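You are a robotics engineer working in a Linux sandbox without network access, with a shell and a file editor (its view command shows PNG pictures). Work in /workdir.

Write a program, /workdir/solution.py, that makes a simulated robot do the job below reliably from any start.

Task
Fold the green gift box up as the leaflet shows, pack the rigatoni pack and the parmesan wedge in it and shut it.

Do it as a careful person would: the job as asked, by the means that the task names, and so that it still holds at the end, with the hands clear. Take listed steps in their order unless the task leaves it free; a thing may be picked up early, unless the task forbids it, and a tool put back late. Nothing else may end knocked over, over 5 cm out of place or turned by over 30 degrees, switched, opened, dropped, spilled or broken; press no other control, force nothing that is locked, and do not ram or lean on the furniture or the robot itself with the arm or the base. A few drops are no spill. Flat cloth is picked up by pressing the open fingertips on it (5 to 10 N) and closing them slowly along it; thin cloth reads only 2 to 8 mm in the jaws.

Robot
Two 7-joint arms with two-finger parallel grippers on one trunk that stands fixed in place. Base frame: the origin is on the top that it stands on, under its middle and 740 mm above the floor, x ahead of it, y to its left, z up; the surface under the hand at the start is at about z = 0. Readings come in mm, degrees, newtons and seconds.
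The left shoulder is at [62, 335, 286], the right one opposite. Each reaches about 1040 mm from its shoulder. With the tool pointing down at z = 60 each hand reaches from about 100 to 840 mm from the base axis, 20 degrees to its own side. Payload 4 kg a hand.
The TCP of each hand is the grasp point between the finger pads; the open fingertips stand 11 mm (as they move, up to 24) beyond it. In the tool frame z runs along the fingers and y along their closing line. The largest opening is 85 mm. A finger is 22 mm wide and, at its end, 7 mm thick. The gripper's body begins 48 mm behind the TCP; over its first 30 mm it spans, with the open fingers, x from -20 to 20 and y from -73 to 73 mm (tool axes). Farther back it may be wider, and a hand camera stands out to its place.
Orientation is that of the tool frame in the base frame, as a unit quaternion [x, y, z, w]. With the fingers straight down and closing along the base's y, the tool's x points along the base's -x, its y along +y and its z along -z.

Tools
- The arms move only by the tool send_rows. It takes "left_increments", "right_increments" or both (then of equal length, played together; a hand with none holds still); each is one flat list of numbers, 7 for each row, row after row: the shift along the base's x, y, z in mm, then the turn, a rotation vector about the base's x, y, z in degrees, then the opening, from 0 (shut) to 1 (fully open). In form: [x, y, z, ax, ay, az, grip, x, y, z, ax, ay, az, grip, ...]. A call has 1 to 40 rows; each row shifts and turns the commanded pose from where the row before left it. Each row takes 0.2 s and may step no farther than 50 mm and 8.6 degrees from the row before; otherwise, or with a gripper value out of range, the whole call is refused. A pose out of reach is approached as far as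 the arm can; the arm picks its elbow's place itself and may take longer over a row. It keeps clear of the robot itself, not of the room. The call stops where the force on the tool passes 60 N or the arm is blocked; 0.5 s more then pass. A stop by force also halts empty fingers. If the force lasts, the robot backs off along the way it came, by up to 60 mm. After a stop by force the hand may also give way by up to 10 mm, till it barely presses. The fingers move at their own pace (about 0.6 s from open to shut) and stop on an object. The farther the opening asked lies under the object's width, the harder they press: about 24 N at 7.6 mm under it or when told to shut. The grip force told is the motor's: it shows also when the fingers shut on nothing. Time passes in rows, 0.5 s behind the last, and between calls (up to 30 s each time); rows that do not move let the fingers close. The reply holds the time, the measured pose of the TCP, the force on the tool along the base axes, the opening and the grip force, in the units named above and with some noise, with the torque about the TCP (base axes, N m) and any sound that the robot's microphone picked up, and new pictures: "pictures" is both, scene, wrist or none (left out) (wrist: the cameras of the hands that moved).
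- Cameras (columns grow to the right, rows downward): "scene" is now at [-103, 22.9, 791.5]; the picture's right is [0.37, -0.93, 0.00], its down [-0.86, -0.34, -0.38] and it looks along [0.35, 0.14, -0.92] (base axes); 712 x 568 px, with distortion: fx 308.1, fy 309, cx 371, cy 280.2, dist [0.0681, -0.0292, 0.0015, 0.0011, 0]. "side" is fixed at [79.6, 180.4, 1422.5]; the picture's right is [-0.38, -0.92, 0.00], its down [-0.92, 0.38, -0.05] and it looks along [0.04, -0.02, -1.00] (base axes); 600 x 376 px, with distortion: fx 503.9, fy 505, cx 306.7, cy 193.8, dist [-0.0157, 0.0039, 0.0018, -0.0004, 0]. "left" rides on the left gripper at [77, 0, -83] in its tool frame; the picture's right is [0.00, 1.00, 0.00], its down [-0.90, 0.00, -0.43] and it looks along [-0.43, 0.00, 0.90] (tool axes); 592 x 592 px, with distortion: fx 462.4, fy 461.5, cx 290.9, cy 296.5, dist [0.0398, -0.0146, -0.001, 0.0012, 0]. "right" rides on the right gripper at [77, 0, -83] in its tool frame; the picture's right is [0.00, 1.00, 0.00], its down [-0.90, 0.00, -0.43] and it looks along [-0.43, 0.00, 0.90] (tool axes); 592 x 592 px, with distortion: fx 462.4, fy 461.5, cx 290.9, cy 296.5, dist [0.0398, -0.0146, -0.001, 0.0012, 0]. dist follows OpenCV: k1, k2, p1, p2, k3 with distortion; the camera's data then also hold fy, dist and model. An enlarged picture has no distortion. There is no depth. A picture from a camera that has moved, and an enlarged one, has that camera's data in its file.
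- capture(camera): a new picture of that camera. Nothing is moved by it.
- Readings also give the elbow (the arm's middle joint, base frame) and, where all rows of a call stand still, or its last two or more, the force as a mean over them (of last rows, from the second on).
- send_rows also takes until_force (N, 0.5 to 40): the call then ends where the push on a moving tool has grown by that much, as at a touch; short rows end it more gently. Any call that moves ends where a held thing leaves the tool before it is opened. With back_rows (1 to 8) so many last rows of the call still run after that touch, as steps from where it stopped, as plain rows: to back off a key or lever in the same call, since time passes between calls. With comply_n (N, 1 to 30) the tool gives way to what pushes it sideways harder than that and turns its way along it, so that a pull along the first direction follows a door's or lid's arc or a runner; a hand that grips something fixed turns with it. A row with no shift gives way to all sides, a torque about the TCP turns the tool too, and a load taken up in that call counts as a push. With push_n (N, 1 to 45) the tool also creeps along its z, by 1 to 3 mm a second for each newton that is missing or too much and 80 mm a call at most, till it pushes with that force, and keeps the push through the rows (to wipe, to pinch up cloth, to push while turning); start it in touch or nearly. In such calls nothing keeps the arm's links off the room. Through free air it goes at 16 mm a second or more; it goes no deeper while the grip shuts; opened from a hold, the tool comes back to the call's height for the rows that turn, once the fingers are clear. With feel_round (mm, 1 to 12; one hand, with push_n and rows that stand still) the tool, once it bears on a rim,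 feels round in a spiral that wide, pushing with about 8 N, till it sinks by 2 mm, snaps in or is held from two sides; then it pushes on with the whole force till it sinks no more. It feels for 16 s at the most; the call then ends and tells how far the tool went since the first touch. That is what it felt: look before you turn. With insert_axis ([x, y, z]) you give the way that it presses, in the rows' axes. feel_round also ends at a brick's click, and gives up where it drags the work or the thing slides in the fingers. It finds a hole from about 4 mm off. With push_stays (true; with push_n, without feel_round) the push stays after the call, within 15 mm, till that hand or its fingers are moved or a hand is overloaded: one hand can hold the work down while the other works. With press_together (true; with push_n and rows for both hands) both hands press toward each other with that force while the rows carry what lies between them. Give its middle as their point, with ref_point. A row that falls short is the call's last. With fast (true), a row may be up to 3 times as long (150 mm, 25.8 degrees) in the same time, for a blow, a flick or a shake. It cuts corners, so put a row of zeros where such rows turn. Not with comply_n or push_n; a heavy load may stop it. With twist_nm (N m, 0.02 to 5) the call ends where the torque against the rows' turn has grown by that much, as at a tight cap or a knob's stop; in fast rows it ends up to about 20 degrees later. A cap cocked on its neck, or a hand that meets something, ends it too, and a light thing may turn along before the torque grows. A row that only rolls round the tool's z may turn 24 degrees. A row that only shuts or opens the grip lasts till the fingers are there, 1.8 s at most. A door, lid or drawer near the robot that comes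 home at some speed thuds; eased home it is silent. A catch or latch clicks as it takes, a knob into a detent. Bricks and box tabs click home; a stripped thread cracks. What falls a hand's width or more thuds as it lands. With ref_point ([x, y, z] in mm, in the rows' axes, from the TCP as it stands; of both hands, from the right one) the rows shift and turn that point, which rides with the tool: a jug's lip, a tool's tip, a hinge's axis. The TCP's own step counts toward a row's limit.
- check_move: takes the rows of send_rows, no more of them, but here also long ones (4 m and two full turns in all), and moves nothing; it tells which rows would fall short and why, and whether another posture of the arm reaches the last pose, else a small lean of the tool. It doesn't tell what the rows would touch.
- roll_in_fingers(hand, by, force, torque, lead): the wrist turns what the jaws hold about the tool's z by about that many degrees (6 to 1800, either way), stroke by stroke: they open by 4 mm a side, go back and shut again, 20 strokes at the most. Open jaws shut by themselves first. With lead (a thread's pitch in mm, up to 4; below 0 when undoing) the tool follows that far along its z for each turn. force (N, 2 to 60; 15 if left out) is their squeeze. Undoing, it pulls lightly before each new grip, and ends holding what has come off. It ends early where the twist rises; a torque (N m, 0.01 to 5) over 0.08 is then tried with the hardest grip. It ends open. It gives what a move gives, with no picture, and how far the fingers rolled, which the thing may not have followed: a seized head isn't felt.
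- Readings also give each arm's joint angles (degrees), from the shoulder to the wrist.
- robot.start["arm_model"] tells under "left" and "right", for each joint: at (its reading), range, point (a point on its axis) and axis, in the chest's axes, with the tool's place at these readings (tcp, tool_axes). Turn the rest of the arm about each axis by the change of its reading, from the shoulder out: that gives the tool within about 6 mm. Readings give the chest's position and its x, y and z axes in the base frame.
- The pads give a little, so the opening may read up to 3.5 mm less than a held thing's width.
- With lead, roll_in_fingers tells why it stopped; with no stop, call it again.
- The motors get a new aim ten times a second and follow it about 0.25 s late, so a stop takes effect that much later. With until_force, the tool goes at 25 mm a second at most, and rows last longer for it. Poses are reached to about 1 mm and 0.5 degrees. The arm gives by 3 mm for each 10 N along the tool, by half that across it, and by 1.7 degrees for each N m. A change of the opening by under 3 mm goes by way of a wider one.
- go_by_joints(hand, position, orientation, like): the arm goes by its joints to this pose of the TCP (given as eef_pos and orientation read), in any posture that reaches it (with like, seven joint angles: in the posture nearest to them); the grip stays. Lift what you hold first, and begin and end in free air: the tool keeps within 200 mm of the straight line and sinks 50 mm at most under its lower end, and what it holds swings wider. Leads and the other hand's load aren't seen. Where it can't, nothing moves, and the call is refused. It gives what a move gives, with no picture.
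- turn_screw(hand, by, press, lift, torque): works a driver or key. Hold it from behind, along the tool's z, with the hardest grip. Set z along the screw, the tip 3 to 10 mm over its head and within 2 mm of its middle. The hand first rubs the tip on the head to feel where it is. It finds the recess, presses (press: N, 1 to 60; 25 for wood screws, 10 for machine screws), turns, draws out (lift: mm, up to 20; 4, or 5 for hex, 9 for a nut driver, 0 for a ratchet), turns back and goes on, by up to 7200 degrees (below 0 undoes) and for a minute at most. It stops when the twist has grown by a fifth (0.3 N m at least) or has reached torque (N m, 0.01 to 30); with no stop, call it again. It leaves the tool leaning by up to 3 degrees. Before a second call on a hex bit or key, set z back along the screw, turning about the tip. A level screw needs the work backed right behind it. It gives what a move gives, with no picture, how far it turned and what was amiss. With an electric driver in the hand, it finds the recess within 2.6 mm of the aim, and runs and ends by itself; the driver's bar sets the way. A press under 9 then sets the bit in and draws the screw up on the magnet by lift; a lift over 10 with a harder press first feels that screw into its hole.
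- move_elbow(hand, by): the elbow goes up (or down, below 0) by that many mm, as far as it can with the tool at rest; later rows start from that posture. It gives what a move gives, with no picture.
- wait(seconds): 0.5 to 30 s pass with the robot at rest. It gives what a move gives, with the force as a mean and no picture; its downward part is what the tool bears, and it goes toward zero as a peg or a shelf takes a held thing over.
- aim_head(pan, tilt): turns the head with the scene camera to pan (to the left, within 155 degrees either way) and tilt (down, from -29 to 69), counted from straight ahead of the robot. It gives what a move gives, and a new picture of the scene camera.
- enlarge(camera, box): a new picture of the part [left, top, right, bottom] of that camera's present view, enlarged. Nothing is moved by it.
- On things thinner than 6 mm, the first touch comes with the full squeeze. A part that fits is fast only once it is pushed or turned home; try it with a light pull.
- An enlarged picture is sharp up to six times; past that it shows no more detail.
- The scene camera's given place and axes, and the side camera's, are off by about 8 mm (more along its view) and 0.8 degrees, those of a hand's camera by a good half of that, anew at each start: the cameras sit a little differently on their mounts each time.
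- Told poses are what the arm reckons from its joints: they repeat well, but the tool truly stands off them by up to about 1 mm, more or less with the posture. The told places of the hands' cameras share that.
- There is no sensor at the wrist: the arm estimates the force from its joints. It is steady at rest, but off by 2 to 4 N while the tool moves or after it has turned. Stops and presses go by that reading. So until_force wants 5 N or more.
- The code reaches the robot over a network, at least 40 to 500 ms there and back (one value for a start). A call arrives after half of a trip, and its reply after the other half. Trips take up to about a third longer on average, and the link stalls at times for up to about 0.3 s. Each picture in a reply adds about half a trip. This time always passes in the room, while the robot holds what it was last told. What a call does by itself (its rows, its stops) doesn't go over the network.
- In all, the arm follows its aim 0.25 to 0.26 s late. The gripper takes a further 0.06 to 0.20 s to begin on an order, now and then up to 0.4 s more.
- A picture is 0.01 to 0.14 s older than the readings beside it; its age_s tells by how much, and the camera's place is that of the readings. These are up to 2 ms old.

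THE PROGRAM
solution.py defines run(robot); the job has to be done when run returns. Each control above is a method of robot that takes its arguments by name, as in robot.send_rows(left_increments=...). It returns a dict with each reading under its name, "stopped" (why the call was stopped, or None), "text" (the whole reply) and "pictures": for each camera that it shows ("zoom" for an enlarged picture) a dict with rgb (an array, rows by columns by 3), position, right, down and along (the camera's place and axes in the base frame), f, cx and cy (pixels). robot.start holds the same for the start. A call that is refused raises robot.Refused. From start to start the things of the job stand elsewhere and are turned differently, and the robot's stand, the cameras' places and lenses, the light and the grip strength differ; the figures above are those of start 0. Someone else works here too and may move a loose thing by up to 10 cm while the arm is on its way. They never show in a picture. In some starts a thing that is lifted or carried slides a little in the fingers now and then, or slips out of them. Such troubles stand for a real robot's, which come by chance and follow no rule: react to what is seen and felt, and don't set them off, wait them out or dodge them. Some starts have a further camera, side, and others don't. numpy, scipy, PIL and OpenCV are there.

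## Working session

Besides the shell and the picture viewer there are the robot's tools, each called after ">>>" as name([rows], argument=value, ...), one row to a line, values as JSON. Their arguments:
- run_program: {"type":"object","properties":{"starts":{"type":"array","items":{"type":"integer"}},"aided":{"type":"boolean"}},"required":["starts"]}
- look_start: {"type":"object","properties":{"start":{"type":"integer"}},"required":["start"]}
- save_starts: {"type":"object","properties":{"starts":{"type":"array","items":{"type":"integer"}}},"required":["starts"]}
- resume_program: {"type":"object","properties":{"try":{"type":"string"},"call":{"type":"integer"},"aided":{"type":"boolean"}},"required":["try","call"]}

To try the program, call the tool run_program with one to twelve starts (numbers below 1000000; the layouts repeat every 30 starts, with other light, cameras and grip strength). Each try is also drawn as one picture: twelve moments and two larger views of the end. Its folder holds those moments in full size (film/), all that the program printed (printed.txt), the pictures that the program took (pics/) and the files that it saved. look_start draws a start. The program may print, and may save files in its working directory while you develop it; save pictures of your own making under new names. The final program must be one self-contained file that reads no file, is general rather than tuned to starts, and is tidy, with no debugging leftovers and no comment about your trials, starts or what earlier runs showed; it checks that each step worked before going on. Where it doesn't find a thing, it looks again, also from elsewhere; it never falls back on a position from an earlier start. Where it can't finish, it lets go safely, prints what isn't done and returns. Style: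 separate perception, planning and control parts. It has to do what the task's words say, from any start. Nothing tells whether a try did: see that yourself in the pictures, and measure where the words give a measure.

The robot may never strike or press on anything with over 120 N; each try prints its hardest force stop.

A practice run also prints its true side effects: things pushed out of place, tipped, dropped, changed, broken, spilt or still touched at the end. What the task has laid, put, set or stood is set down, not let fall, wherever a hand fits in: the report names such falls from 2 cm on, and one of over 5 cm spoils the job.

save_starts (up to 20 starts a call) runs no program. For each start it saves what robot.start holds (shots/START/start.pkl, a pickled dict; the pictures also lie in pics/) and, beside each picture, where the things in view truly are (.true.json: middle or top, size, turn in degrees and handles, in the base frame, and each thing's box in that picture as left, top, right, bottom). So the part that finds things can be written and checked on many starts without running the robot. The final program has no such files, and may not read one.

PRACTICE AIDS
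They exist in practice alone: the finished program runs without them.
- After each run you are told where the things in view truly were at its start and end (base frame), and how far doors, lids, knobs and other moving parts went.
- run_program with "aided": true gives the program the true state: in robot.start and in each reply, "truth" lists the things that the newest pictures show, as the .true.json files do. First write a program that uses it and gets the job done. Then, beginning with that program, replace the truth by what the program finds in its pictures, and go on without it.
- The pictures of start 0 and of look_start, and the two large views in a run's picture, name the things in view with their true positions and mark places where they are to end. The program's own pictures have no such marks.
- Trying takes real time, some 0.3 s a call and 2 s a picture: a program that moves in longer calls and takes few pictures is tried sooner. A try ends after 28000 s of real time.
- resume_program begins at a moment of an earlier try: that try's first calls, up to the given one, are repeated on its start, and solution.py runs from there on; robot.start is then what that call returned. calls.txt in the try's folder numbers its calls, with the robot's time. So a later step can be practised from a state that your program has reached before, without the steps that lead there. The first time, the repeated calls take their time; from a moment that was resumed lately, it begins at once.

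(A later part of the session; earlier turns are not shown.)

```bash
cd /workdir; ls; wc -l src/*.py dev/*.py
```

```text
dev
pics
runs
shots
solution.py
src
start0
  164 src/control.py
   18 src/head.py
  101 src/model.py
   59 src/plan.py
  227 src/steps.py
   14 dev/cam.py
   49 dev/cloud.py
  105 dev/dry.py
   14 dev/geo.py
   32 dev/kin.py
   14 dev/mont.py
   14 dev/overview.py
   15 dev/t1.py
   12 dev/t2.py
    7 dev/t3.py
   74 dev/truth.py
  100 dev/xlib.py
 1019 total
```

```bash
cd /workdir; cat src/head.py src/control.py src/model.py src/plan.py
```

```text
"""Folds the green gift box as its leaflet shows, packs the rigatoni and the parmesan and shuts it."""
import re

import cv2
import numpy as np
from scipy.spatial.transform import Rotation


def wrapped(degrees):
    return (degrees + 180.0) % 360.0 - 180.0


def sind(degrees):
    return np.sin(np.radians(degrees))


def cosd(degrees):
    return np.cos(np.radians(degrees))
# ---------------------------------------------------------------------------------------------
# Control: hand poses, rows, touch
# ---------------------------------------------------------------------------------------------
# A hand pose is the vector [x, y, z, lean_x, lean_y, facing, gap]: the middle between the ends of
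# the fingers, the degrees by which the wrist leans toward +x and +y, the heading of the hand's
# camera (counted on without wrapping, so that the wrist never turns through its stop) and the
# opening in mm.
LEFT, RIGHT = 1, -1
HAND = {LEFT: "left", RIGHT: "right"}
FULL_GAP = 85.0
HALF_PAD = 11.0
WRIST_TO_TIP = 333.0


class Trouble(Exception):
    """A step that did not work out."""


def shoulder(side):
    return np.array([62.0, side * 335.0, 286.0])


def finger_reach(gap):
    """How far the ends of the fingers stand beyond the TCP."""
    return np.sqrt(57.15 ** 2 - (gap / 2 - 5.3) ** 2) - 33.2


def tool_axes(pose):
    lean = Rotation.from_rotvec([-pose[4], pose[3], 0.0], degrees=True)
    return (lean * Rotation.from_euler("z", pose[5], degrees=True)).as_matrix() @ np.diag([1.0, -1.0, -1.0])


def tcp_of(pose):
    return pose[:3] - tool_axes(pose)[:, 2] * finger_reach(pose[6])


def hand_pose(x, y, z, lean_x=0.0, lean_y=0.0, facing=0.0, gap=0.0):
    return np.array([x, y, z, lean_x, lean_y, facing, gap], float)


def shifted(pose, x=0.0, y=0.0, z=0.0):
    return pose + hand_pose(x, y, z)


def at_height(pose, z):
    return shifted(pose, z=z - pose[2])


def with_gap(pose, gap):
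    return np.append(pose[:6], gap)


def withdrawn(pose, by):
    """The pose drawn back along the fingers."""
    return shifted(pose, *(-by * tool_axes(pose)[:, 2]))


def home_pose(side):
    return hand_pose(290.0, side * 215.0, 215.0, facing=side * 90.0, gap=FULL_GAP)


class Hands:
    """Moves both hands along lists of poses and keeps track of what they were last told."""

    def __init__(self, robot):
        self.robot = robot
        self.reply = robot.start
        self.clicks = 0
        self.aim = {side: self.measured(side, self._facing_by_joints(side)) for side in HAND}

    def _facing_by_joints(self, side):
        x, y = self.read(side, "eef_pos")[:2] - shoulder(side)[:2]
        return np.degrees(np.arctan2(y, x)) - side * self.read(side, "joint angles")[6]

    def read(self, side, name):
        return np.array(self.reply[f"{HAND[side]}_{name}"], float)

    def force(self, side):
        return self.read(side, "contact_force")

    def width(self, side):
        return float(self.read(side, "grip_width"))

    def give(self, side):
        """How far the fingers stand off their aim, which tells what pushes on them."""
        return (self.measured(side) - self.aim[side])[:3]

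    def measured(self, side, facing_near=None):
        axes = Rotation.from_quat(self.read(side, "orientation")).as_matrix()
        gap = float(np.clip(self.read(side, "grip_width"), 0.0, FULL_GAP))
        back = -axes[:, 2]
        lean = back[:2] / max(np.hypot(*back[:2]), 1e-9) * np.degrees(np.arccos(np.clip(back[2], -1, 1)))
        camera = Rotation.from_rotvec([lean[1], -lean[0], 0.0], degrees=True).apply(axes[:, 0])
        near = self.aim[side][5] if facing_near is None else facing_near
        facing = near + wrapped(np.degrees(np.arctan2(camera[1], camera[0])) - near)
        return hand_pose(*(self.read(side, "eef_pos") + axes[:, 2] * finger_reach(gap)), *lean, facing, gap)

    def move(self, paths, step=45.0, turn=8.0, carrying=False, **options):
        """Plays the paths {side: pose or list of poses} together, pose by pose."""
        todo = self._subdivided(paths, step, turn)
        while len(next(iter(todo.values()))):
            rows = {f"{HAND[side]}_increments": self._rows([self.aim[side], *line[:40]]) for side, line in todo.items()}
            self.reply = self.robot.send_rows(**rows, **options)
            lines = self.reply["text"].splitlines()
            self.clicks += sum(line.count("click") for line in lines if line.startswith("heard"))
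            self.aim |= {side: line[:40][-1] for side, line in todo.items()}
            stop = self.reply["stopped"]
            if not stop:
                todo = {side: line[40:] for side, line in todo.items()}
                self._check_reach(lines, todo)
                continue
            aims = {side: [aim] for side, aim in self.aim.items()}
            self.aim = {side: with_gap(self.measured(side), aim[6]) for side, aim in self.aim.items()}
            if carrying or "left the tool" not in stop:
                raise Trouble(stop)
            row = int(re.search(r"row (\d+)", stop).group(1))
            todo = self._subdivided(aims | {side: line[row - 1:] for side, line in todo.items()}, step, turn)

    def _check_reach(self, lines, sides):
        for line in lines:
            if "out of reach" in line:
                self.aim |= {side: with_gap(self.measured(side), self.aim[side][6]) for side in sides}
                raise Trouble(line)

    def _subdivided(self, paths, step, turn):
        """The paths from the present aim on, with one pose for each row."""
        paths = {side: np.atleast_2d(path) for side, path in paths.items()}
        lines = {side: [self.aim[side]] for side in paths}
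        for i in range(max(len(path) for path in paths.values())):
            legs = {side: (lines[side][-1], path[min(i, len(path) - 1)]) for side, path in paths.items()}
            count = max(self._rows_needed(a, b, step, turn) for a, b in legs.values())
            for side, (a, b) in legs.items():
                lines[side] += [a + (b - a) * k / count for k in range(1, count + 1)]
        return {side: line[1:] for side, line in lines.items()}

    @staticmethod
    def _rows_needed(a, b, step, turn):
        angle = np.hypot(*(b - a)[3:5]) + abs(b[5] - a[5])
        way = np.linalg.norm((b - a)[:3]) + 0.42 * np.hypot(*(b - a)[3:5]) + 0.2 * abs(b[6] - a[6])
        return max(1, int(np.ceil(way / step - 1e-6)), int(np.ceil(angle / turn - 1e-6)))

    @staticmethod
    def _rows(poses):
        rows = []
        for a, b in zip(poses, poses[1:]):
            turn = Rotation.from_matrix(tool_axes(b) @ tool_axes(a).T).as_rotvec(degrees=True)
            rows += [*(tcp_of(b) - tcp_of(a)), *turn, np.clip(b[6] / FULL_GAP, 0.0, 1.0)]
        return [round(float(value), 4) for value in rows]

    def wait(self, seconds):
        self.reply = self.robot.wait(seconds=float(seconds))

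    def go_by_joints(self, side, pose):
        """Goes through free air to the pose, into a posture with the elbow up and the wrist unwound."""
        pose = with_gap(pose, self.aim[side][6])
        x, y = (pose[:3] - WRIST_TO_TIP * tool_axes(pose)[:, 2] - shoulder(side))[:2]
        azimuth = np.degrees(np.arctan2(y, x))
        self.reply = self.robot.go_by_joints(
            hand=HAND[side], position=tcp_of(pose).tolist(),
            orientation=Rotation.from_matrix(tool_axes(pose)).as_quat().tolist(),
            like=[-side * azimuth, 8.0, 0.0, 127.0, 0.0, 45.0, side * (azimuth - pose[5])])
        self.aim[side] = pose


# ---------------------------------------------------------------------------------------------
# The box: panels, creases and where they stand
# ---------------------------------------------------------------------------------------------
# Box frame: the origin lies under the middle of the floor, u points to the lid, v to the left.
CARD = 3.0
HALF_DEPTH, HALF_WIDTH = 54.2, 88.2
WALL, LID, TUCK = 63.0, 104.6, 56.0
LID_HINGE = HALF_DEPTH + WALL
TUCK_HINGE = LID_HINGE + LID
EAR_HINGE, EAR = 85.0, 49.5
WING_HINGE, WING = 77.0, 55.0
STRIP = 6.8
INNER_HINGE = HALF_WIDTH + WALL + STRIP
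STRIP_MIDDLE = INNER_HINGE - STRIP / 2
INNER = 63.0


def _creases():
    """{panel: (parent, a point on its crease, the way the flat panel points from there)}"""
    creases = {"front": ("floor", (-HALF_DEPTH, 0.0), (-1.0, 0.0)),
               "back": ("floor", (HALF_DEPTH, 0.0), (1.0, 0.0)),
               "lid": ("back", (LID_HINGE, 0.0), (1.0, 0.0)),
               "tuck": ("lid", (TUCK_HINGE, 0.0), (1.0, 0.0))}
    for side, name in HAND.items():
        for panel, parent, v in (("front ear", "front", EAR_HINGE), ("back ear", "back", EAR_HINGE),
                                 ("wing", "lid", WING_HINGE), ("outer", "floor", HALF_WIDTH),
                                 ("strip", f"{name} outer", HALF_WIDTH + WALL),
                                 ("inner", f"{name} strip", INNER_HINGE)):
            creases[f"{name} {panel}"] = (parent, (0.0, side * v), (0.0, float(side)))
    return creases


def _outlines():
    """{panel: corners of the flat panel}"""
    def both_sides(half):
        return half + [(u, -v) for u, v in reversed(half)]

    end = TUCK_HINGE + TUCK
    outlines = {"floor": both_sides([(-HALF_DEPTH, HALF_WIDTH), (HALF_DEPTH, HALF_WIDTH)]),
                "front": both_sides([(-LID_HINGE, EAR_HINGE), (-HALF_DEPTH, EAR_HINGE)]),
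                "back": both_sides([(HALF_DEPTH, EAR_HINGE), (LID_HINGE, EAR_HINGE)]),
                "lid": both_sides([(LID_HINGE, WING_HINGE), (TUCK_HINGE, WING_HINGE)]),
                "tuck": both_sides([(TUCK_HINGE, 73.0)] + [(end - 17 + 17 * sind(a), 56 + 17 * cosd(a))
                                                          for a in (0, 30, 60, 90)])}
    ear = [(58.8, EAR_HINGE), (62.2, 134.5), (101.2, 134.5), (116.2, 109.0), (118.2, EAR_HINGE)]
    halves = {"back ear": ear, "front ear": [(-u, v) for u, v in ear],
              "wing": [(120.5, WING_HINGE), (122.0, 85.0), (126.0, 95.0), (132.5, 104.0), (141.5, 114.0),
                       (152.5, 123.0), (166.5, 132.0), (199.0, 132.0), (218.0, WING_HINGE)],
              "outer": [(-57.0, HALF_WIDTH), (-57.0, HALF_WIDTH + WALL), (57.0, HALF_WIDTH + WALL), (57.0, HALF_WIDTH)],
              "strip": [(-57.0, HALF_WIDTH + WALL), (-57.0, INNER_HINGE), (57.0, INNER_HINGE), (57.0, HALF_WIDTH + WALL)],
              "inner": [(-53.0, INNER_HINGE), (-50.0, INNER_HINGE + INNER), (50.0, INNER_HINGE + INNER),
                        (53.0, INNER_HINGE)]}
    for side, name in HAND.items():
        outlines.update({f"{name} {panel}": [(u, side * v) for u, v in half] for panel, half in halves.items()})
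    return {panel: np.array(corners) for panel, corners in outlines.items()}


CREASES = _creases()
OUTLINES = _outlines()


class Box:
    """Where the box stands and how far each crease is folded, in degrees."""

    def __init__(self, x, y, yaw, folds=None):
        self.x, self.y, self.yaw = float(x), float(y), float(yaw)
        self.folds = {panel: 0.0 for panel in CREASES} | (folds or {})

    def moved_to(self, x, y, yaw):
        return Box(x, y, yaw, self.folds)

    def folded(self, folds):
        return Box(self.x, self.y, self.yaw, self.folds | folds)

    def frames(self):
        """{panel: 4 x 4 matrix from the flat blank's coordinates to the base frame}"""
        floor = np.eye(4)
        floor[:3, :3] = Rotation.from_euler("z", self.yaw, degrees=True).as_matrix()
        floor[:2, 3] = self.x, self.y
        frames = {"floor": floor}
        for panel, (parent, point, way) in CREASES.items():
            turn = np.eye(4)
            turn[:3, :3] = cv2.Rodrigues(np.array([way[1], -way[0], 0.0]) * np.radians(self.folds[panel]))[0]
            pivot = np.array([*point, CARD / 2])
            turn[:3, 3] = pivot - turn[:3, :3] @ pivot
            frames[panel] = frames[parent] @ turn
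        return frames

    def spot(self, panel, u, v, z=CARD / 2):
        """Where a point of the flat blank is now, in the box frame."""
        return (self.moved_to(0.0, 0.0, 0.0).frames()[panel] @ [u, v, z, 1.0])[:3]

    def local(self, point):
        """A point of the base frame in the box frame."""
        x, y = point[0] - self.x, point[1] - self.y
        return np.array([x * cosd(self.yaw) + y * sind(self.yaw), y * cosd(self.yaw) - x * sind(self.yaw), point[2]])

    def pose(self, u, v, z, lean_u=0.0, lean_v=0.0, facing=0.0, gap=0.0):
        """A hand pose given in the box frame."""
        turn = np.array([[cosd(self.yaw), -sind(self.yaw)], [sind(self.yaw), cosd(self.yaw)]])
        return hand_pose(*(turn @ [u, v] + [self.x, self.y]), z, *(turn @ [lean_u, lean_v]), facing + self.yaw, gap)
# ---------------------------------------------------------------------------------------------
# Planning: hand poses and paths
# ---------------------------------------------------------------------------------------------
def on_flap(radius, angle):
    """(out, up) from its crease of a point on the underside of a flap folded by `angle`."""
    return np.array([radius * cosd(angle) + CARD / 2 * sind(angle),
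                     radius * sind(angle) + CARD / 2 * (1 - cosd(angle))])


def lifting_arc(length, angles, squeeze):
    """(out, up) of fingers that press `squeeze` mm into a flap's edge and raise it."""
    return [on_flap(length, a) - squeeze * np.array([cosd(a), sind(a) / 2]) for a in angles]


def flap_pose(box, flap, side, out, up, aside=0.0):
    """The sides of both fingers toward the edge of a flap, `out` from its crease.
    As `aside` goes to 1 the fingers draw together on their own side, to leave room for the other hand."""
    if flap == "inner":
        return box.pose(0.0, side * (STRIP_MIDDLE + out + HALF_PAD), up, lean_v=side * 1.0, facing=side * -90.0, gap=10.0)
    _, (hinge, _), (way, _) = CREASES[flap]
    return box.pose(hinge + way * (out + HALF_PAD), side * 44.0 * aside, up, lean_u=way * 1.5, lean_v=side * 4.0 * aside,
                    facing=side * -180.0, gap=FULL_GAP - 70.0 * aside)


# For each fold angle of an ear: the height of the fingers, their leans along u and v and their facing.
# They keep the gripper's linkage off the ear's top edge and, at the back, under the lid's wing.
EAR_POSTURES = {-1: np.array([(-32, 27, -7, 0, -180), (10, 27, -7, 0, -180), (55, 28, -4, 4, -180), (90, 30, 0, 8, -180),
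                              (120, 22, 10, 9, -180), (155, 11, 17, 6, -180)], float),
                1: np.array([(-40, 17, 0, 50, -155), (30, 17, 0, 44, -155), (60, 22, 0, 28, -165), (90, 28, -4, 14, -175),
                             (120, 22, -10, 9, -180), (155, 11, -15, 6, -180)], float)}


def ear_pose(box, wall, side, angle, radius=36.0):
    """Shut fingers against the outer face of an ear folded by `angle`; wall is 1 at the back, -1 in front."""
    z, lean_u, lean_v, facing = (np.interp(angle, EAR_POSTURES[wall][:, 0], column) for column in EAR_POSTURES[wall].T[1:])
    along, outward = np.array([-wall * sind(angle), cosd(angle)]), np.array([wall * cosd(angle), sind(angle)])
    hinge = np.array([wall * (HALF_DEPTH + z * cosd(box.folds["back" if wall > 0 else "front"])), EAR_HINGE])
    u, v = hinge + radius * along + (CARD / 2 + np.abs(outward) @ [HALF_PAD, 10.0]) * outward
    return box.pose(u, side * v, z, lean_u, side * lean_v, side * facing)


def straddle_pose(box, side, v, z, lean, gap, outer):
    """Fingers across a side wall, with the end of the outer or the inner pad at (v, z)."""
    half = (-1 if outer else 1) * gap / 2
    return box.pose(0.0, side * (v + half * cosd(lean)), z - half * sind(lean), 8.0, side * lean, side * -178.0, gap)


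def lid_pose(box, side, back, lid, lean=0.0, depth=-9.5, gap=0.0, du=0.0):
    """The fingers `depth` below the tuck flap's crease, with the back wall and the lid folded by these angles."""
    u = HALF_DEPTH + WALL * cosd(back) + LID * cosd(back + lid) - depth * sind(lean)
    z = CARD / 2 + WALL * sind(back) + LID * sind(back + lid) - depth * cosd(lean)
    return box.pose(u + du, side * 25.0, z, lean_u=lean, facing=side * -90.0, gap=gap)


def station(side, facing):
    """A pose in free air beside the box, where a hand waits and turns."""
    return hand_pose(280.0, side * 210.0, 215.0, facing=side * facing, gap=0.0)
```

```bash
cd /workdir; cat src/steps.py; cat dev/truth.py dev/mk.sh; sed -n '/^def run/,$p' solution.py
```

```text
# ---------------------------------------------------------------------------------------------
# The steps of the job
# ---------------------------------------------------------------------------------------------
def stand_by(hands, facings):
    """Brings the hands {side: facing, as for the left hand} to their stations."""
    hands.move({side: np.append(station(side, 0.0)[:5], hands.aim[side][5:]) for side in facings})
    for side, facing in facings.items():
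        hands.go_by_joints(side, station(side, facing))


def press_down(hands, side, pose, via=(), depth=4.0):
    """Sets shut fingers on the card at `pose` and leaves them pressing."""
    hands.move({side: [*via, at_height(pose, 16.0)]})
    hands.move({side: at_height(pose, -depth)}, step=7)


def pushed_out(hands, side, box, flap):
    """How far the edge of a flap holds the fingers off their aim."""
    outward = flap_pose(box, flap, side, 1.0, 0.0) - flap_pose(box, flap, side, 0.0, 0.0)
    return float(hands.give(side) @ outward[:3])


def feel_edge(hands, side, box, flap, length):
    """Finds the table and the edge of a flat flap by touch: (height of the table, length of the flap)."""
    hands.move({side: [flap_pose(box, flap, side, length + 8, up) for up in (5.0, -1.5)]}, step=7)
    table = hands.measured(side)[2] - 0.2
    for out in length - np.array([4.0, 7.0, 10.0]):
        hands.move({side: [at_height(hands.aim[side], table), flap_pose(box, flap, side, out, table)]}, step=4)
        if pushed_out(hands, side, box, flap) > 2.2:  # dry
            return table, out + pushed_out(hands, side, box, flap)
    raise Trouble(f"the edge of the {flap} was not felt")


def lift_edge(hands, side, box, flap, length, angle, squeezes):
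    """Lifts a flat flap by friction on its edge, so far that it stays off the table when let go."""
    for squeeze in squeezes:
        table, felt = feel_edge(hands, side, box, flap, length)
        arc = [flap_pose(box, flap, side, out, up + table)
               for out, up in lifting_arc(felt, np.arange(0.0, angle + 1, 4.0), squeeze)]
        hands.move({side: arc[:9]}, step=8)
        held = pushed_out(hands, side, box, flap) > 1.3
        show(hands, f'{flap} table {table:.1f} felt {felt:.1f} held {held}', [side])  # dev
        if held:
            hands.move({side: arc[9:]}, step=8)
        hands.move({side: flap_pose(box, flap, side, felt + 6, hands.aim[side][2])}, step=12)
        if held:  # dry
            return felt
    raise Trouble(f"the {flap} slipped off the fingers")


def raise_flap(hands, side, box, flap, length):
    """Lifts the front wall or the tuck flap off the table, then gets behind it and stands it up."""
    felt = lift_edge(hands, side, box, flap, length, 40.0, (6.5, 8.0, 5.5, 9.0, 7.0))
    hands.move({side: flap_pose(box, flap, side, felt + 6, 2.0)}, step=12)
    show(hands, 'let go', [side])  # dev
    angles = range(12, 93, 8)
    hands.move({side: [flap_pose(box, flap, side, out, up - np.interp(a, [50, 90], [9, 16]), np.interp(a, [55, 90], [0, 1]))
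                       for a, (out, up) in zip(angles, lifting_arc(felt, angles, 2.5))]}, step=9)
    show(hands, 'again', [side])  # dev


def stand_up_tuck(hands, box, side):
    """Raises the tuck flap and leaves it pinched by `side`, as a handle for the whole blank."""
    other = -side
    hold = box.pose(160.0, other * 32.0, 0.0, lean_v=other * 21.0, facing=other * 90.0)
    press_down(hands, other, hold, via=[at_height(hold, max(60.0, hands.aim[other][2]))], depth=8.0)
    show(hands, 'hold', [other])  # dev
    above = flap_pose(box, "tuck", side, TUCK + 8, 120.0)
    hands.move({side: [box.pose(TUCK_HINGE + 40, side * 130.0, 200.0, facing=side * -150.0, gap=FULL_GAP), above,
                       at_height(above, 10.0)]})
    raise_flap(hands, side, box, "tuck", TUCK)
    hands.move({side: [flap_pose(box, "tuck", side, *on_flap(40.0, a), aside=1.0) for a in (100, 112)]}, step=8)
    hands.move({side: [flap_pose(box, "tuck", side, *point, aside=1.0) for point in ((10.0, 45.0), (25.0, 75.0))]}, step=15)
    show(hands, 'tuck up', [side])  # dev
    hands.move({side: [lid_pose(box, side, 0, 0, depth=-75.0, gap=70.0, du=20.0),
                       lid_pose(box, side, 0, 0, depth=-28.0, gap=70.0, du=15.0)]})
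    hands.move({side: [lid_pose(box, side, 0, 0, depth=-28.0, gap=20.0), lid_pose(box, side, 0, 0, gap=16.0),
                       *[lid_pose(box, side, 0, 0)] * 3]}, step=8)
    show(hands, 'pinched')  # dev
    if not 1.0 < hands.width(side) < 7.0:
        raise Trouble("the tuck flap is not between the fingers")
    hands.move({other: [withdrawn(hands.aim[other], 30.0), hand_pose(215.0, other * 105.0, 50.0, facing=other * 60.0)]})


def fold_back(hands, box, side):
    """With the tuck flap pinched: creases the back wall well past upright and brings it back."""
    other = -side
    hold = box.pose(35.0, other * 185.0, 0.0, lean_u=6.0, facing=other * 60.0)
    press_down(hands, other, hold, via=[at_height(hold, 45.0)], depth=5.0)
    hands.move({side: [lid_pose(box, side, *angles)
                       for angles in ((5, 8), (20, 16), (42, 20), (64, 26), (64, 26, 28), (64, 26))]}, step=20)
    show(hands, 'up', [side])  # dev
    hands.move({side: [lid_pose(box, side, 64, 26, gap=56.0, du=-26.0)]}, step=6)  # dev
    show(hands, 'open', [side])  # dev
    hands.move({side: [lid_pose(box, side, 64, 26, depth=11.0, gap=56.0, du=-26.0)]}, step=6)  # dev
    show(hands, 'down', [side])  # dev
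    hands.move({side: [lid_pose(box, side, 64, 26, depth=11.0, gap=14.0, du=-5.0),
                       *[lid_pose(box, side, 64, 26, depth=11.0)] * 3]}, step=6)
    show(hands, 'deep', [side])  # dev
    if not 1.0 < hands.width(side) < 8.0:
        raise Trouble("the lid is not between the fingers")
    for leg in ([(78, 8, 8), (90, -5, 12), (105, -20, 10)], [(122, -32, 2), (136, -40, -5)], [(150, -48, -10)], [(158, -52, -13)]):
        hands.move({side: [lid_pose(box, side, *angles, depth=11.0) for angles in leg]}, step=10)
        show(hands, str(leg[-1]), [side])  # dev
    hands.wait(15)
    show(hands, 'held', [side])  # dev
    hands.move({side: [lid_pose(box, side, *angles, depth=11.0)
                       for angles in ((140, -44, -6), (120, -32, 2), (104, -22, 8), (90, -12, 12))]}, step=10)
    hands.move({other: [at_height(hands.aim[other], 40.0), home_pose(other)]})


def carry_by_lid(hands, goal, side):
    there = lid_pose(goal, side, 90, -12, 12, depth=11.0)
    hands.move({side: [shifted(hands.aim[side], z=4.0), shifted(there, z=4.0), there]}, step=12)
    show(hands, 'carried', [side])  # dev
    hands.move({side: [with_gap(there, 60.0)] * 2 + [withdrawn(with_gap(there, 60.0), 80.0)]})


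def fold_front(hands, box, side):
    """Raises the front wall and creases it well past upright."""
    other = -side
    above = flap_pose(box, "front", side, WALL + 8, 200.0)
    hands.move({side: [box.pose(-40.0, side * 30.0, 265.0, facing=side * -120.0, gap=FULL_GAP), above,
                       at_height(above, 10.0)]})
    hold = box.pose(22.0, other * 30.0, 0.0, lean_u=-3.0, lean_v=other * 25.0, facing=side * 168.0)
    press_down(hands, other, hold, depth=11.0,
               via=[box.pose(20.0, other * 200.0, 170.0, facing=side * 150.0), withdrawn(hold, 110.0)])
    show(hands, 'hold', [other], q=True)  # dev
    raise_flap(hands, side, box, "front", WALL - 1)
    for leg in ((100, 115, 130), (140,), (148,), (156,)):
        hands.move({side: [flap_pose(box, "front", side, *on_flap(48.0, a), aside=1.0) for a in leg]}, step=7)
        show(hands, str(leg[-1]), [side])  # dev
    hands.wait(15)
    show(hands, 'held', [side])  # dev
    hands.move({side: [*(flap_pose(box, "front", side, *on_flap(48.0, a), aside=1.0) for a in (135, 115, 95, 75)),
                       flap_pose(box, "front", side, 16.0, 90.0, aside=1.0)]}, step=12)
    hands.move({other: withdrawn(hands.aim[other], 100.0)})


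def shift_by_front(hands, box, goal, side):
    """Pinches the front wall and slides the box to `goal`."""
    def pinch(at, z, gap):
        return at.pose(-HALF_DEPTH, side * 42.0, z, lean_v=side * 10.0, facing=side * -90.0, gap=gap)

    stand_by(hands, {side: -90.0})
    hands.move({side: [pinch(box, 110.0, 50.0), pinch(box, 42.0, 50.0)]})
    hands.move({side: [pinch(box, 42.0, 0.0)] * 4})
    if not 1.0 < hands.width(side) < 7.0:
        raise Trouble("the front wall is not between the fingers")
    hands.move({side: [pinch(box, 43.0, 0.0), pinch(goal, 43.0, 0.0), pinch(goal, 42.0, 0.0)]}, step=12)
    hands.move({side: [*[pinch(goal, 42.0, 30.0)] * 2, pinch(goal, 100.0, 30.0)]})


def fold_ears(hands, box, side, last):
    """Creases both ears of one side almost flat against their walls, so that they stay across the box."""
    other = -side
    stand_by(hands, {side: -180.0, other: -180.0})
    hold = box.pose(0.0, other * HALF_WIDTH, 0.0, facing=other * -180.0, gap=FULL_GAP)
    press_down(hands, other, hold, via=[at_height(hold, 100.0)], depth=9.0)
    show(hands, 'hold', [other], q=True)  # dev
    for wall in (-1, 1):
        start = ear_pose(box, wall, side, EAR_POSTURES[wall][0, 0])
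        outside = shifted(start, y=side * 30.0 * (wall > 0))
        hands.move({side: [at_height(outside, 90.0), outside, start]})
        for leg in ((-16, 0, 16, 32, 48), (64, 80, 96, 112, 128, 140, 152)):
            hands.move({side: [ear_pose(box, wall, side, a) for a in leg]}, step=12)
            show(hands, str(leg[-1]), [side])  # dev
        hands.wait(8)
        hands.move({side: [ear_pose(box, wall, side, a) for a in (125, 100, 80, 62)]}, step=15)
        hands.move({side: withdrawn(hands.aim[side], 85.0)})
        show(hands, 'ear free', [side])  # dev
    if last:
        for wall in (-1, 1):
            stand_wall_upright(hands, box, side, wall)
    hands.move({other: at_height(hold, 100.0)})


def stand_wall_upright(hands, box, side, wall):
    """Pinches a wall's folded ear and draws the wall a little past upright."""
    name = "back" if wall > 0 else "front"
    ear = f"{HAND[side]} {name} ear"

    def pinch(angle, gap):
        u, v, z = box.folded({name: angle, ear: 90.0}).spot(ear, wall * (HALF_DEPTH + 32.0), side * (EAR_HINGE + 34.0))
        return box.pose(u, v, z, lean_u=wall * (82.0 - angle), facing=side * -180.0, gap=gap)

    start = pinch(79.0, 40.0)
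    hands.move({side: [at_height(start, 100.0), start, *[with_gap(start, 0.0)] * 4]})
    hands.move({side: [pinch(a, 0.0) for a in np.linspace(79.0, 97.0, 5)]}, step=8)
    show(hands, 'pulled', [side])  # dev
    hands.move({side: [*[pinch(97.0, 40.0)] * 3, at_height(pinch(97.0, 40.0), 100.0)]})


def roll_side(hands, box, side):
    """Raises a side wall, rolls its inner wall over the ears and presses the tabs home."""
    other = -side
    stand_by(hands, {side: -90.0, other: 90.0})
    hold = box.pose(-2.0, other * 42.0, 0.0, lean_v=other * 10.0, facing=other * 90.0, gap=10.0)
    press_down(hands, other, hold, via=[at_height(hold, 100.0)], depth=9.0)
    show(hands, 'hold', [other], q=True)  # dev
    length = INNER + STRIP / 2
    above = flap_pose(box, "inner", side, length + 8, 90.0)
    hands.move({side: [above, at_height(above, 10.0)]})
    lift_edge(hands, side, box, "inner", length, 75.0, (4.5, 6.0, 3.5, 7.0, 5.0))
    show(hands, 'I free', [side], q=True)  # dev
    hands.move({side: [straddle_pose(box, side, 240.0, 70.0, 0.0, 0.0, False), straddle_pose(box, side, 240.0, 12.0, 0.0, 0.0, False)]})
    hands.move({side: [straddle_pose(box, side, *point, False) for point in
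                       ((228, 12, 0, 0), (200, 34, 0, 0), (166, 65, 8, 20), (136, 82, 18, 40), (92, 87, 30, 50), (56, 77, 32, 46))]}, step=12)
    show(hands, 'over', [side])  # dev
    hands.move({side: [straddle_pose(box, side, HALF_WIDTH + CARD / 2, *point, True)
                       for point in ((45, 25, 49), (35, 15, 43), (27, 6, 30))]}, step=6)

    def astride(u, z, lean, gap):
        return box.pose(u, side * (HALF_WIDTH - STRIP / 2), z, lean_u=lean, facing=side * -178.0, gap=gap)

    hands.move({side: [astride(0.0, 24.0, 8.0, 14.0), astride(0.0, 24.0, 8.0, 10.0), astride(20.0, 22.0, -35.0, 10.0)]}, step=10)
    show(hands, 'astride', [side], q=True)  # dev
    clicks = hands.clicks
    for z in (7, 3, -1, -4):
        hands.move({side: astride(20.0, z, -35.0, 9.0)}, step=4)
        show(hands, f'press {z}', [side])  # dev
        if hands.clicks >= clicks + 2:
            break
    hands.move({side: [astride(20.0, 24.0, -35.0, 9.0), *[astride(20.0, 26.0, -35.0, 30.0)] * 2, astride(20.0, 100.0, -20.0, 30.0)]}, step=15)
    hands.move({other: at_height(hold, 110.0)})




# ---- dev only
np.set_printoptions(precision=1, suppress=True, linewidth=200)
TN = {"front wall": "front", "back wall": "back", "lid": "lid", "tuck flap": "tuck"}
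for _n in ("left", "right"):
    TN.update({f"{_n} front ear": f"{_n} front ear", f"{_n} back ear": f"{_n} back ear", f"{_n} lid wing": f"{_n} wing",
               f"{_n} outer wall": f"{_n} outer", f"{_n} wall top": f"{_n} strip", f"{_n} inner wall": f"{_n} inner"})
SHORT = {"front": "F", "back": "B", "lid": "L", "tuck": "T"}
for _n in ("left", "right"):
    SHORT.update({f"{_n} front ear": _n[0] + "Ef", f"{_n} back ear": _n[0] + "Eb", f"{_n} wing": _n[0] + "W",
                  f"{_n} outer": _n[0] + "O", f"{_n} strip": _n[0] + "S", f"{_n} inner": _n[0] + "I"})
PIV = {"front": (-HALF_DEPTH, 0), "back": (HALF_DEPTH, 0), "lid": (LID_HINGE, 0), "tuck": (TUCK_HINGE, 0)}
for _s, _n in HAND.items():
    PIV.update({f"{_n} outer": (0, _s * HALF_WIDTH), f"{_n} strip": (0, _s * (HALF_WIDTH + WALL)), f"{_n} inner": (0, _s * INNER_HINGE)})
KNOWN = {}


def true_things(reply):
    return {t["name"]: t for t in reply.get("truth", [])}


def true_box(reply):
    T = true_things(reply)
    folds = {TN[k[15:]]: t["now"] for k, t in T.items() if k[15:] in TN}
    KNOWN.update(folds)
    b = T["green gift box"]
    box = Box(b["centre"][0], b["centre"][1], wrapped(b["yaw"] + 90), dict(KNOWN))
    P = [((0, 0), b["centre"][:2])]
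    for k, t in T.items():
        n = TN.get(k[15:])
        if n in PIV and (CREASES[n][0] == 'floor' or (CREASES[n][0] in folds and CREASES[CREASES[n][0]][0] == 'floor')): P.append((box.spot(n, *PIV[n])[:2], t["pivot"][:2]))
    a, w = np.array([p[0] for p in P], float), np.array([p[1] for p in P], float)
    if len(P) >= 3 and np.ptp(a, axis=0).max() > 100:
        a0, w0 = a - a.mean(0), w - w.mean(0)
        yaw = np.degrees(np.arctan2((a0[:, 0] * w0[:, 1] - a0[:, 1] * w0[:, 0]).sum(), (a0 * w0).sum()))
        c = w.mean(0) - np.array([[cosd(yaw), -sind(yaw)], [sind(yaw), cosd(yaw)]]) @ a.mean(0)
        box = box.moved_to(*c, yaw)
    box.tilt = b["tilt"]
    return box


def show(h, tag="", sides=(LEFT, RIGHT), q=False):
    o = f"{tag} t={h.reply['time']:.0f}"
    for s in sides:
        o += f" |{HAND[s][0]} e={(h.measured(s) - h.aim[s])[:3]} F={h.force(s).round().astype(int)} w={h.read(s, 'grip_width')}"
        if q: o += f" q={h.read(s, 'joint angles').round().astype(int)}"
    if "green gift box" in true_things(h.reply):
        b = true_box(h.reply)
        o += f" | {b.x:.1f},{b.y:.1f},{b.yaw:.1f},t{b.tilt} " + " ".join(f"{SHORT[k]}{v:.0f}" for k, v in b.folds.items() if abs(v) >= 1)
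    ex = [l for l in h.reply["text"].split("\n") if l and not l.startswith(("time", "left_", "right_", "chest", "head pan", "left joints allow", "right joints allow"))]
    print(o, *([ex] if ex else []))


def snap(h, half=130, at=None):
    p = h.robot.capture(camera="scene")["pictures"]["scene"] if not hasattr(h, "scene") else h.scene
    b = true_box(h.reply) if at is None else None
    d = np.array([b.x + 20, b.y, 50] if at is None else at) - p["position"]
    u, v = p["cx"] + p["f"] * (d @ p["right"]) / (d @ p["along"]), p["cy"] + p["f"] * (d @ p["down"]) / (d @ p["along"])
    return h.robot.enlarge(camera="scene", box=[float(u - half), float(v - half * .8), float(u + half), float(v + half * .8)])


def head(h, pan=0, tilt=64):
    h.reply = h.robot.aim_head(pan=pan, tilt=tilt)
    h.scene = h.reply["pictures"]["scene"]


FOOT = 424.5
EXPECT = [Box(136, -31, 0), None]
DRY = None


def expect(box, touch=None):
    EXPECT[:] = box, touch
#!/bin/bash
cd /workdir; cat src/head.py src/control.py src/model.py src/plan.py src/steps.py dev/truth.py - > solution.py; python3 -c "import ast;ast.parse(open('solution.py').read())"
def run(robot):
    h = Hands(robot)
    head(h)
    folds = {'back': 84, 'lid': -21, 'tuck': 4, 'front': 88, 'left back ear': -19, 'right back ear': -19, 'left front ear': -13, 'right front ear': -13}
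    xe, xr = min(300, FOOT - 100), min(300, FOOT - 70)
    KNOWN.update(folds)
    expect(Box(xe, 55, 0, folds), ['floor', 'ear', 'outer', 'strip', 'inner'])
    box = true_box(h.reply)
    def look(b):
        stand_by(h, {s: s * h.aim[s][5] for s in HAND})
        if DRY: EXPECT[0] = b; return b
        head(h); return true_box(h.reply)
    def shift(box, x, y, side):
        goal = box.moved_to(x, y, 0); t = EXPECT[1]; EXPECT[1] = None
        shift_by_front(h, box, goal, side); b = look(goal); show(h, 'shifted', []); EXPECT[1] = t
        return b
    fold_ears(h, box, RIGHT, False); box = look(box)
    box = shift(box, xe, -55, RIGHT)
    fold_ears(h, box, LEFT, True); box = look(box); show(h, 'ears', [])
    if xr > xe + 8: box = shift(box, xr, -60, RIGHT)
    roll_side(h, box, LEFT); box = look(box); show(h, 'left', [])
    box = shift(box, xr, 60, LEFT)
    roll_side(h, box, RIGHT); box = look(box); show(h, 'right', [], q=True); snap(h, 70)
```

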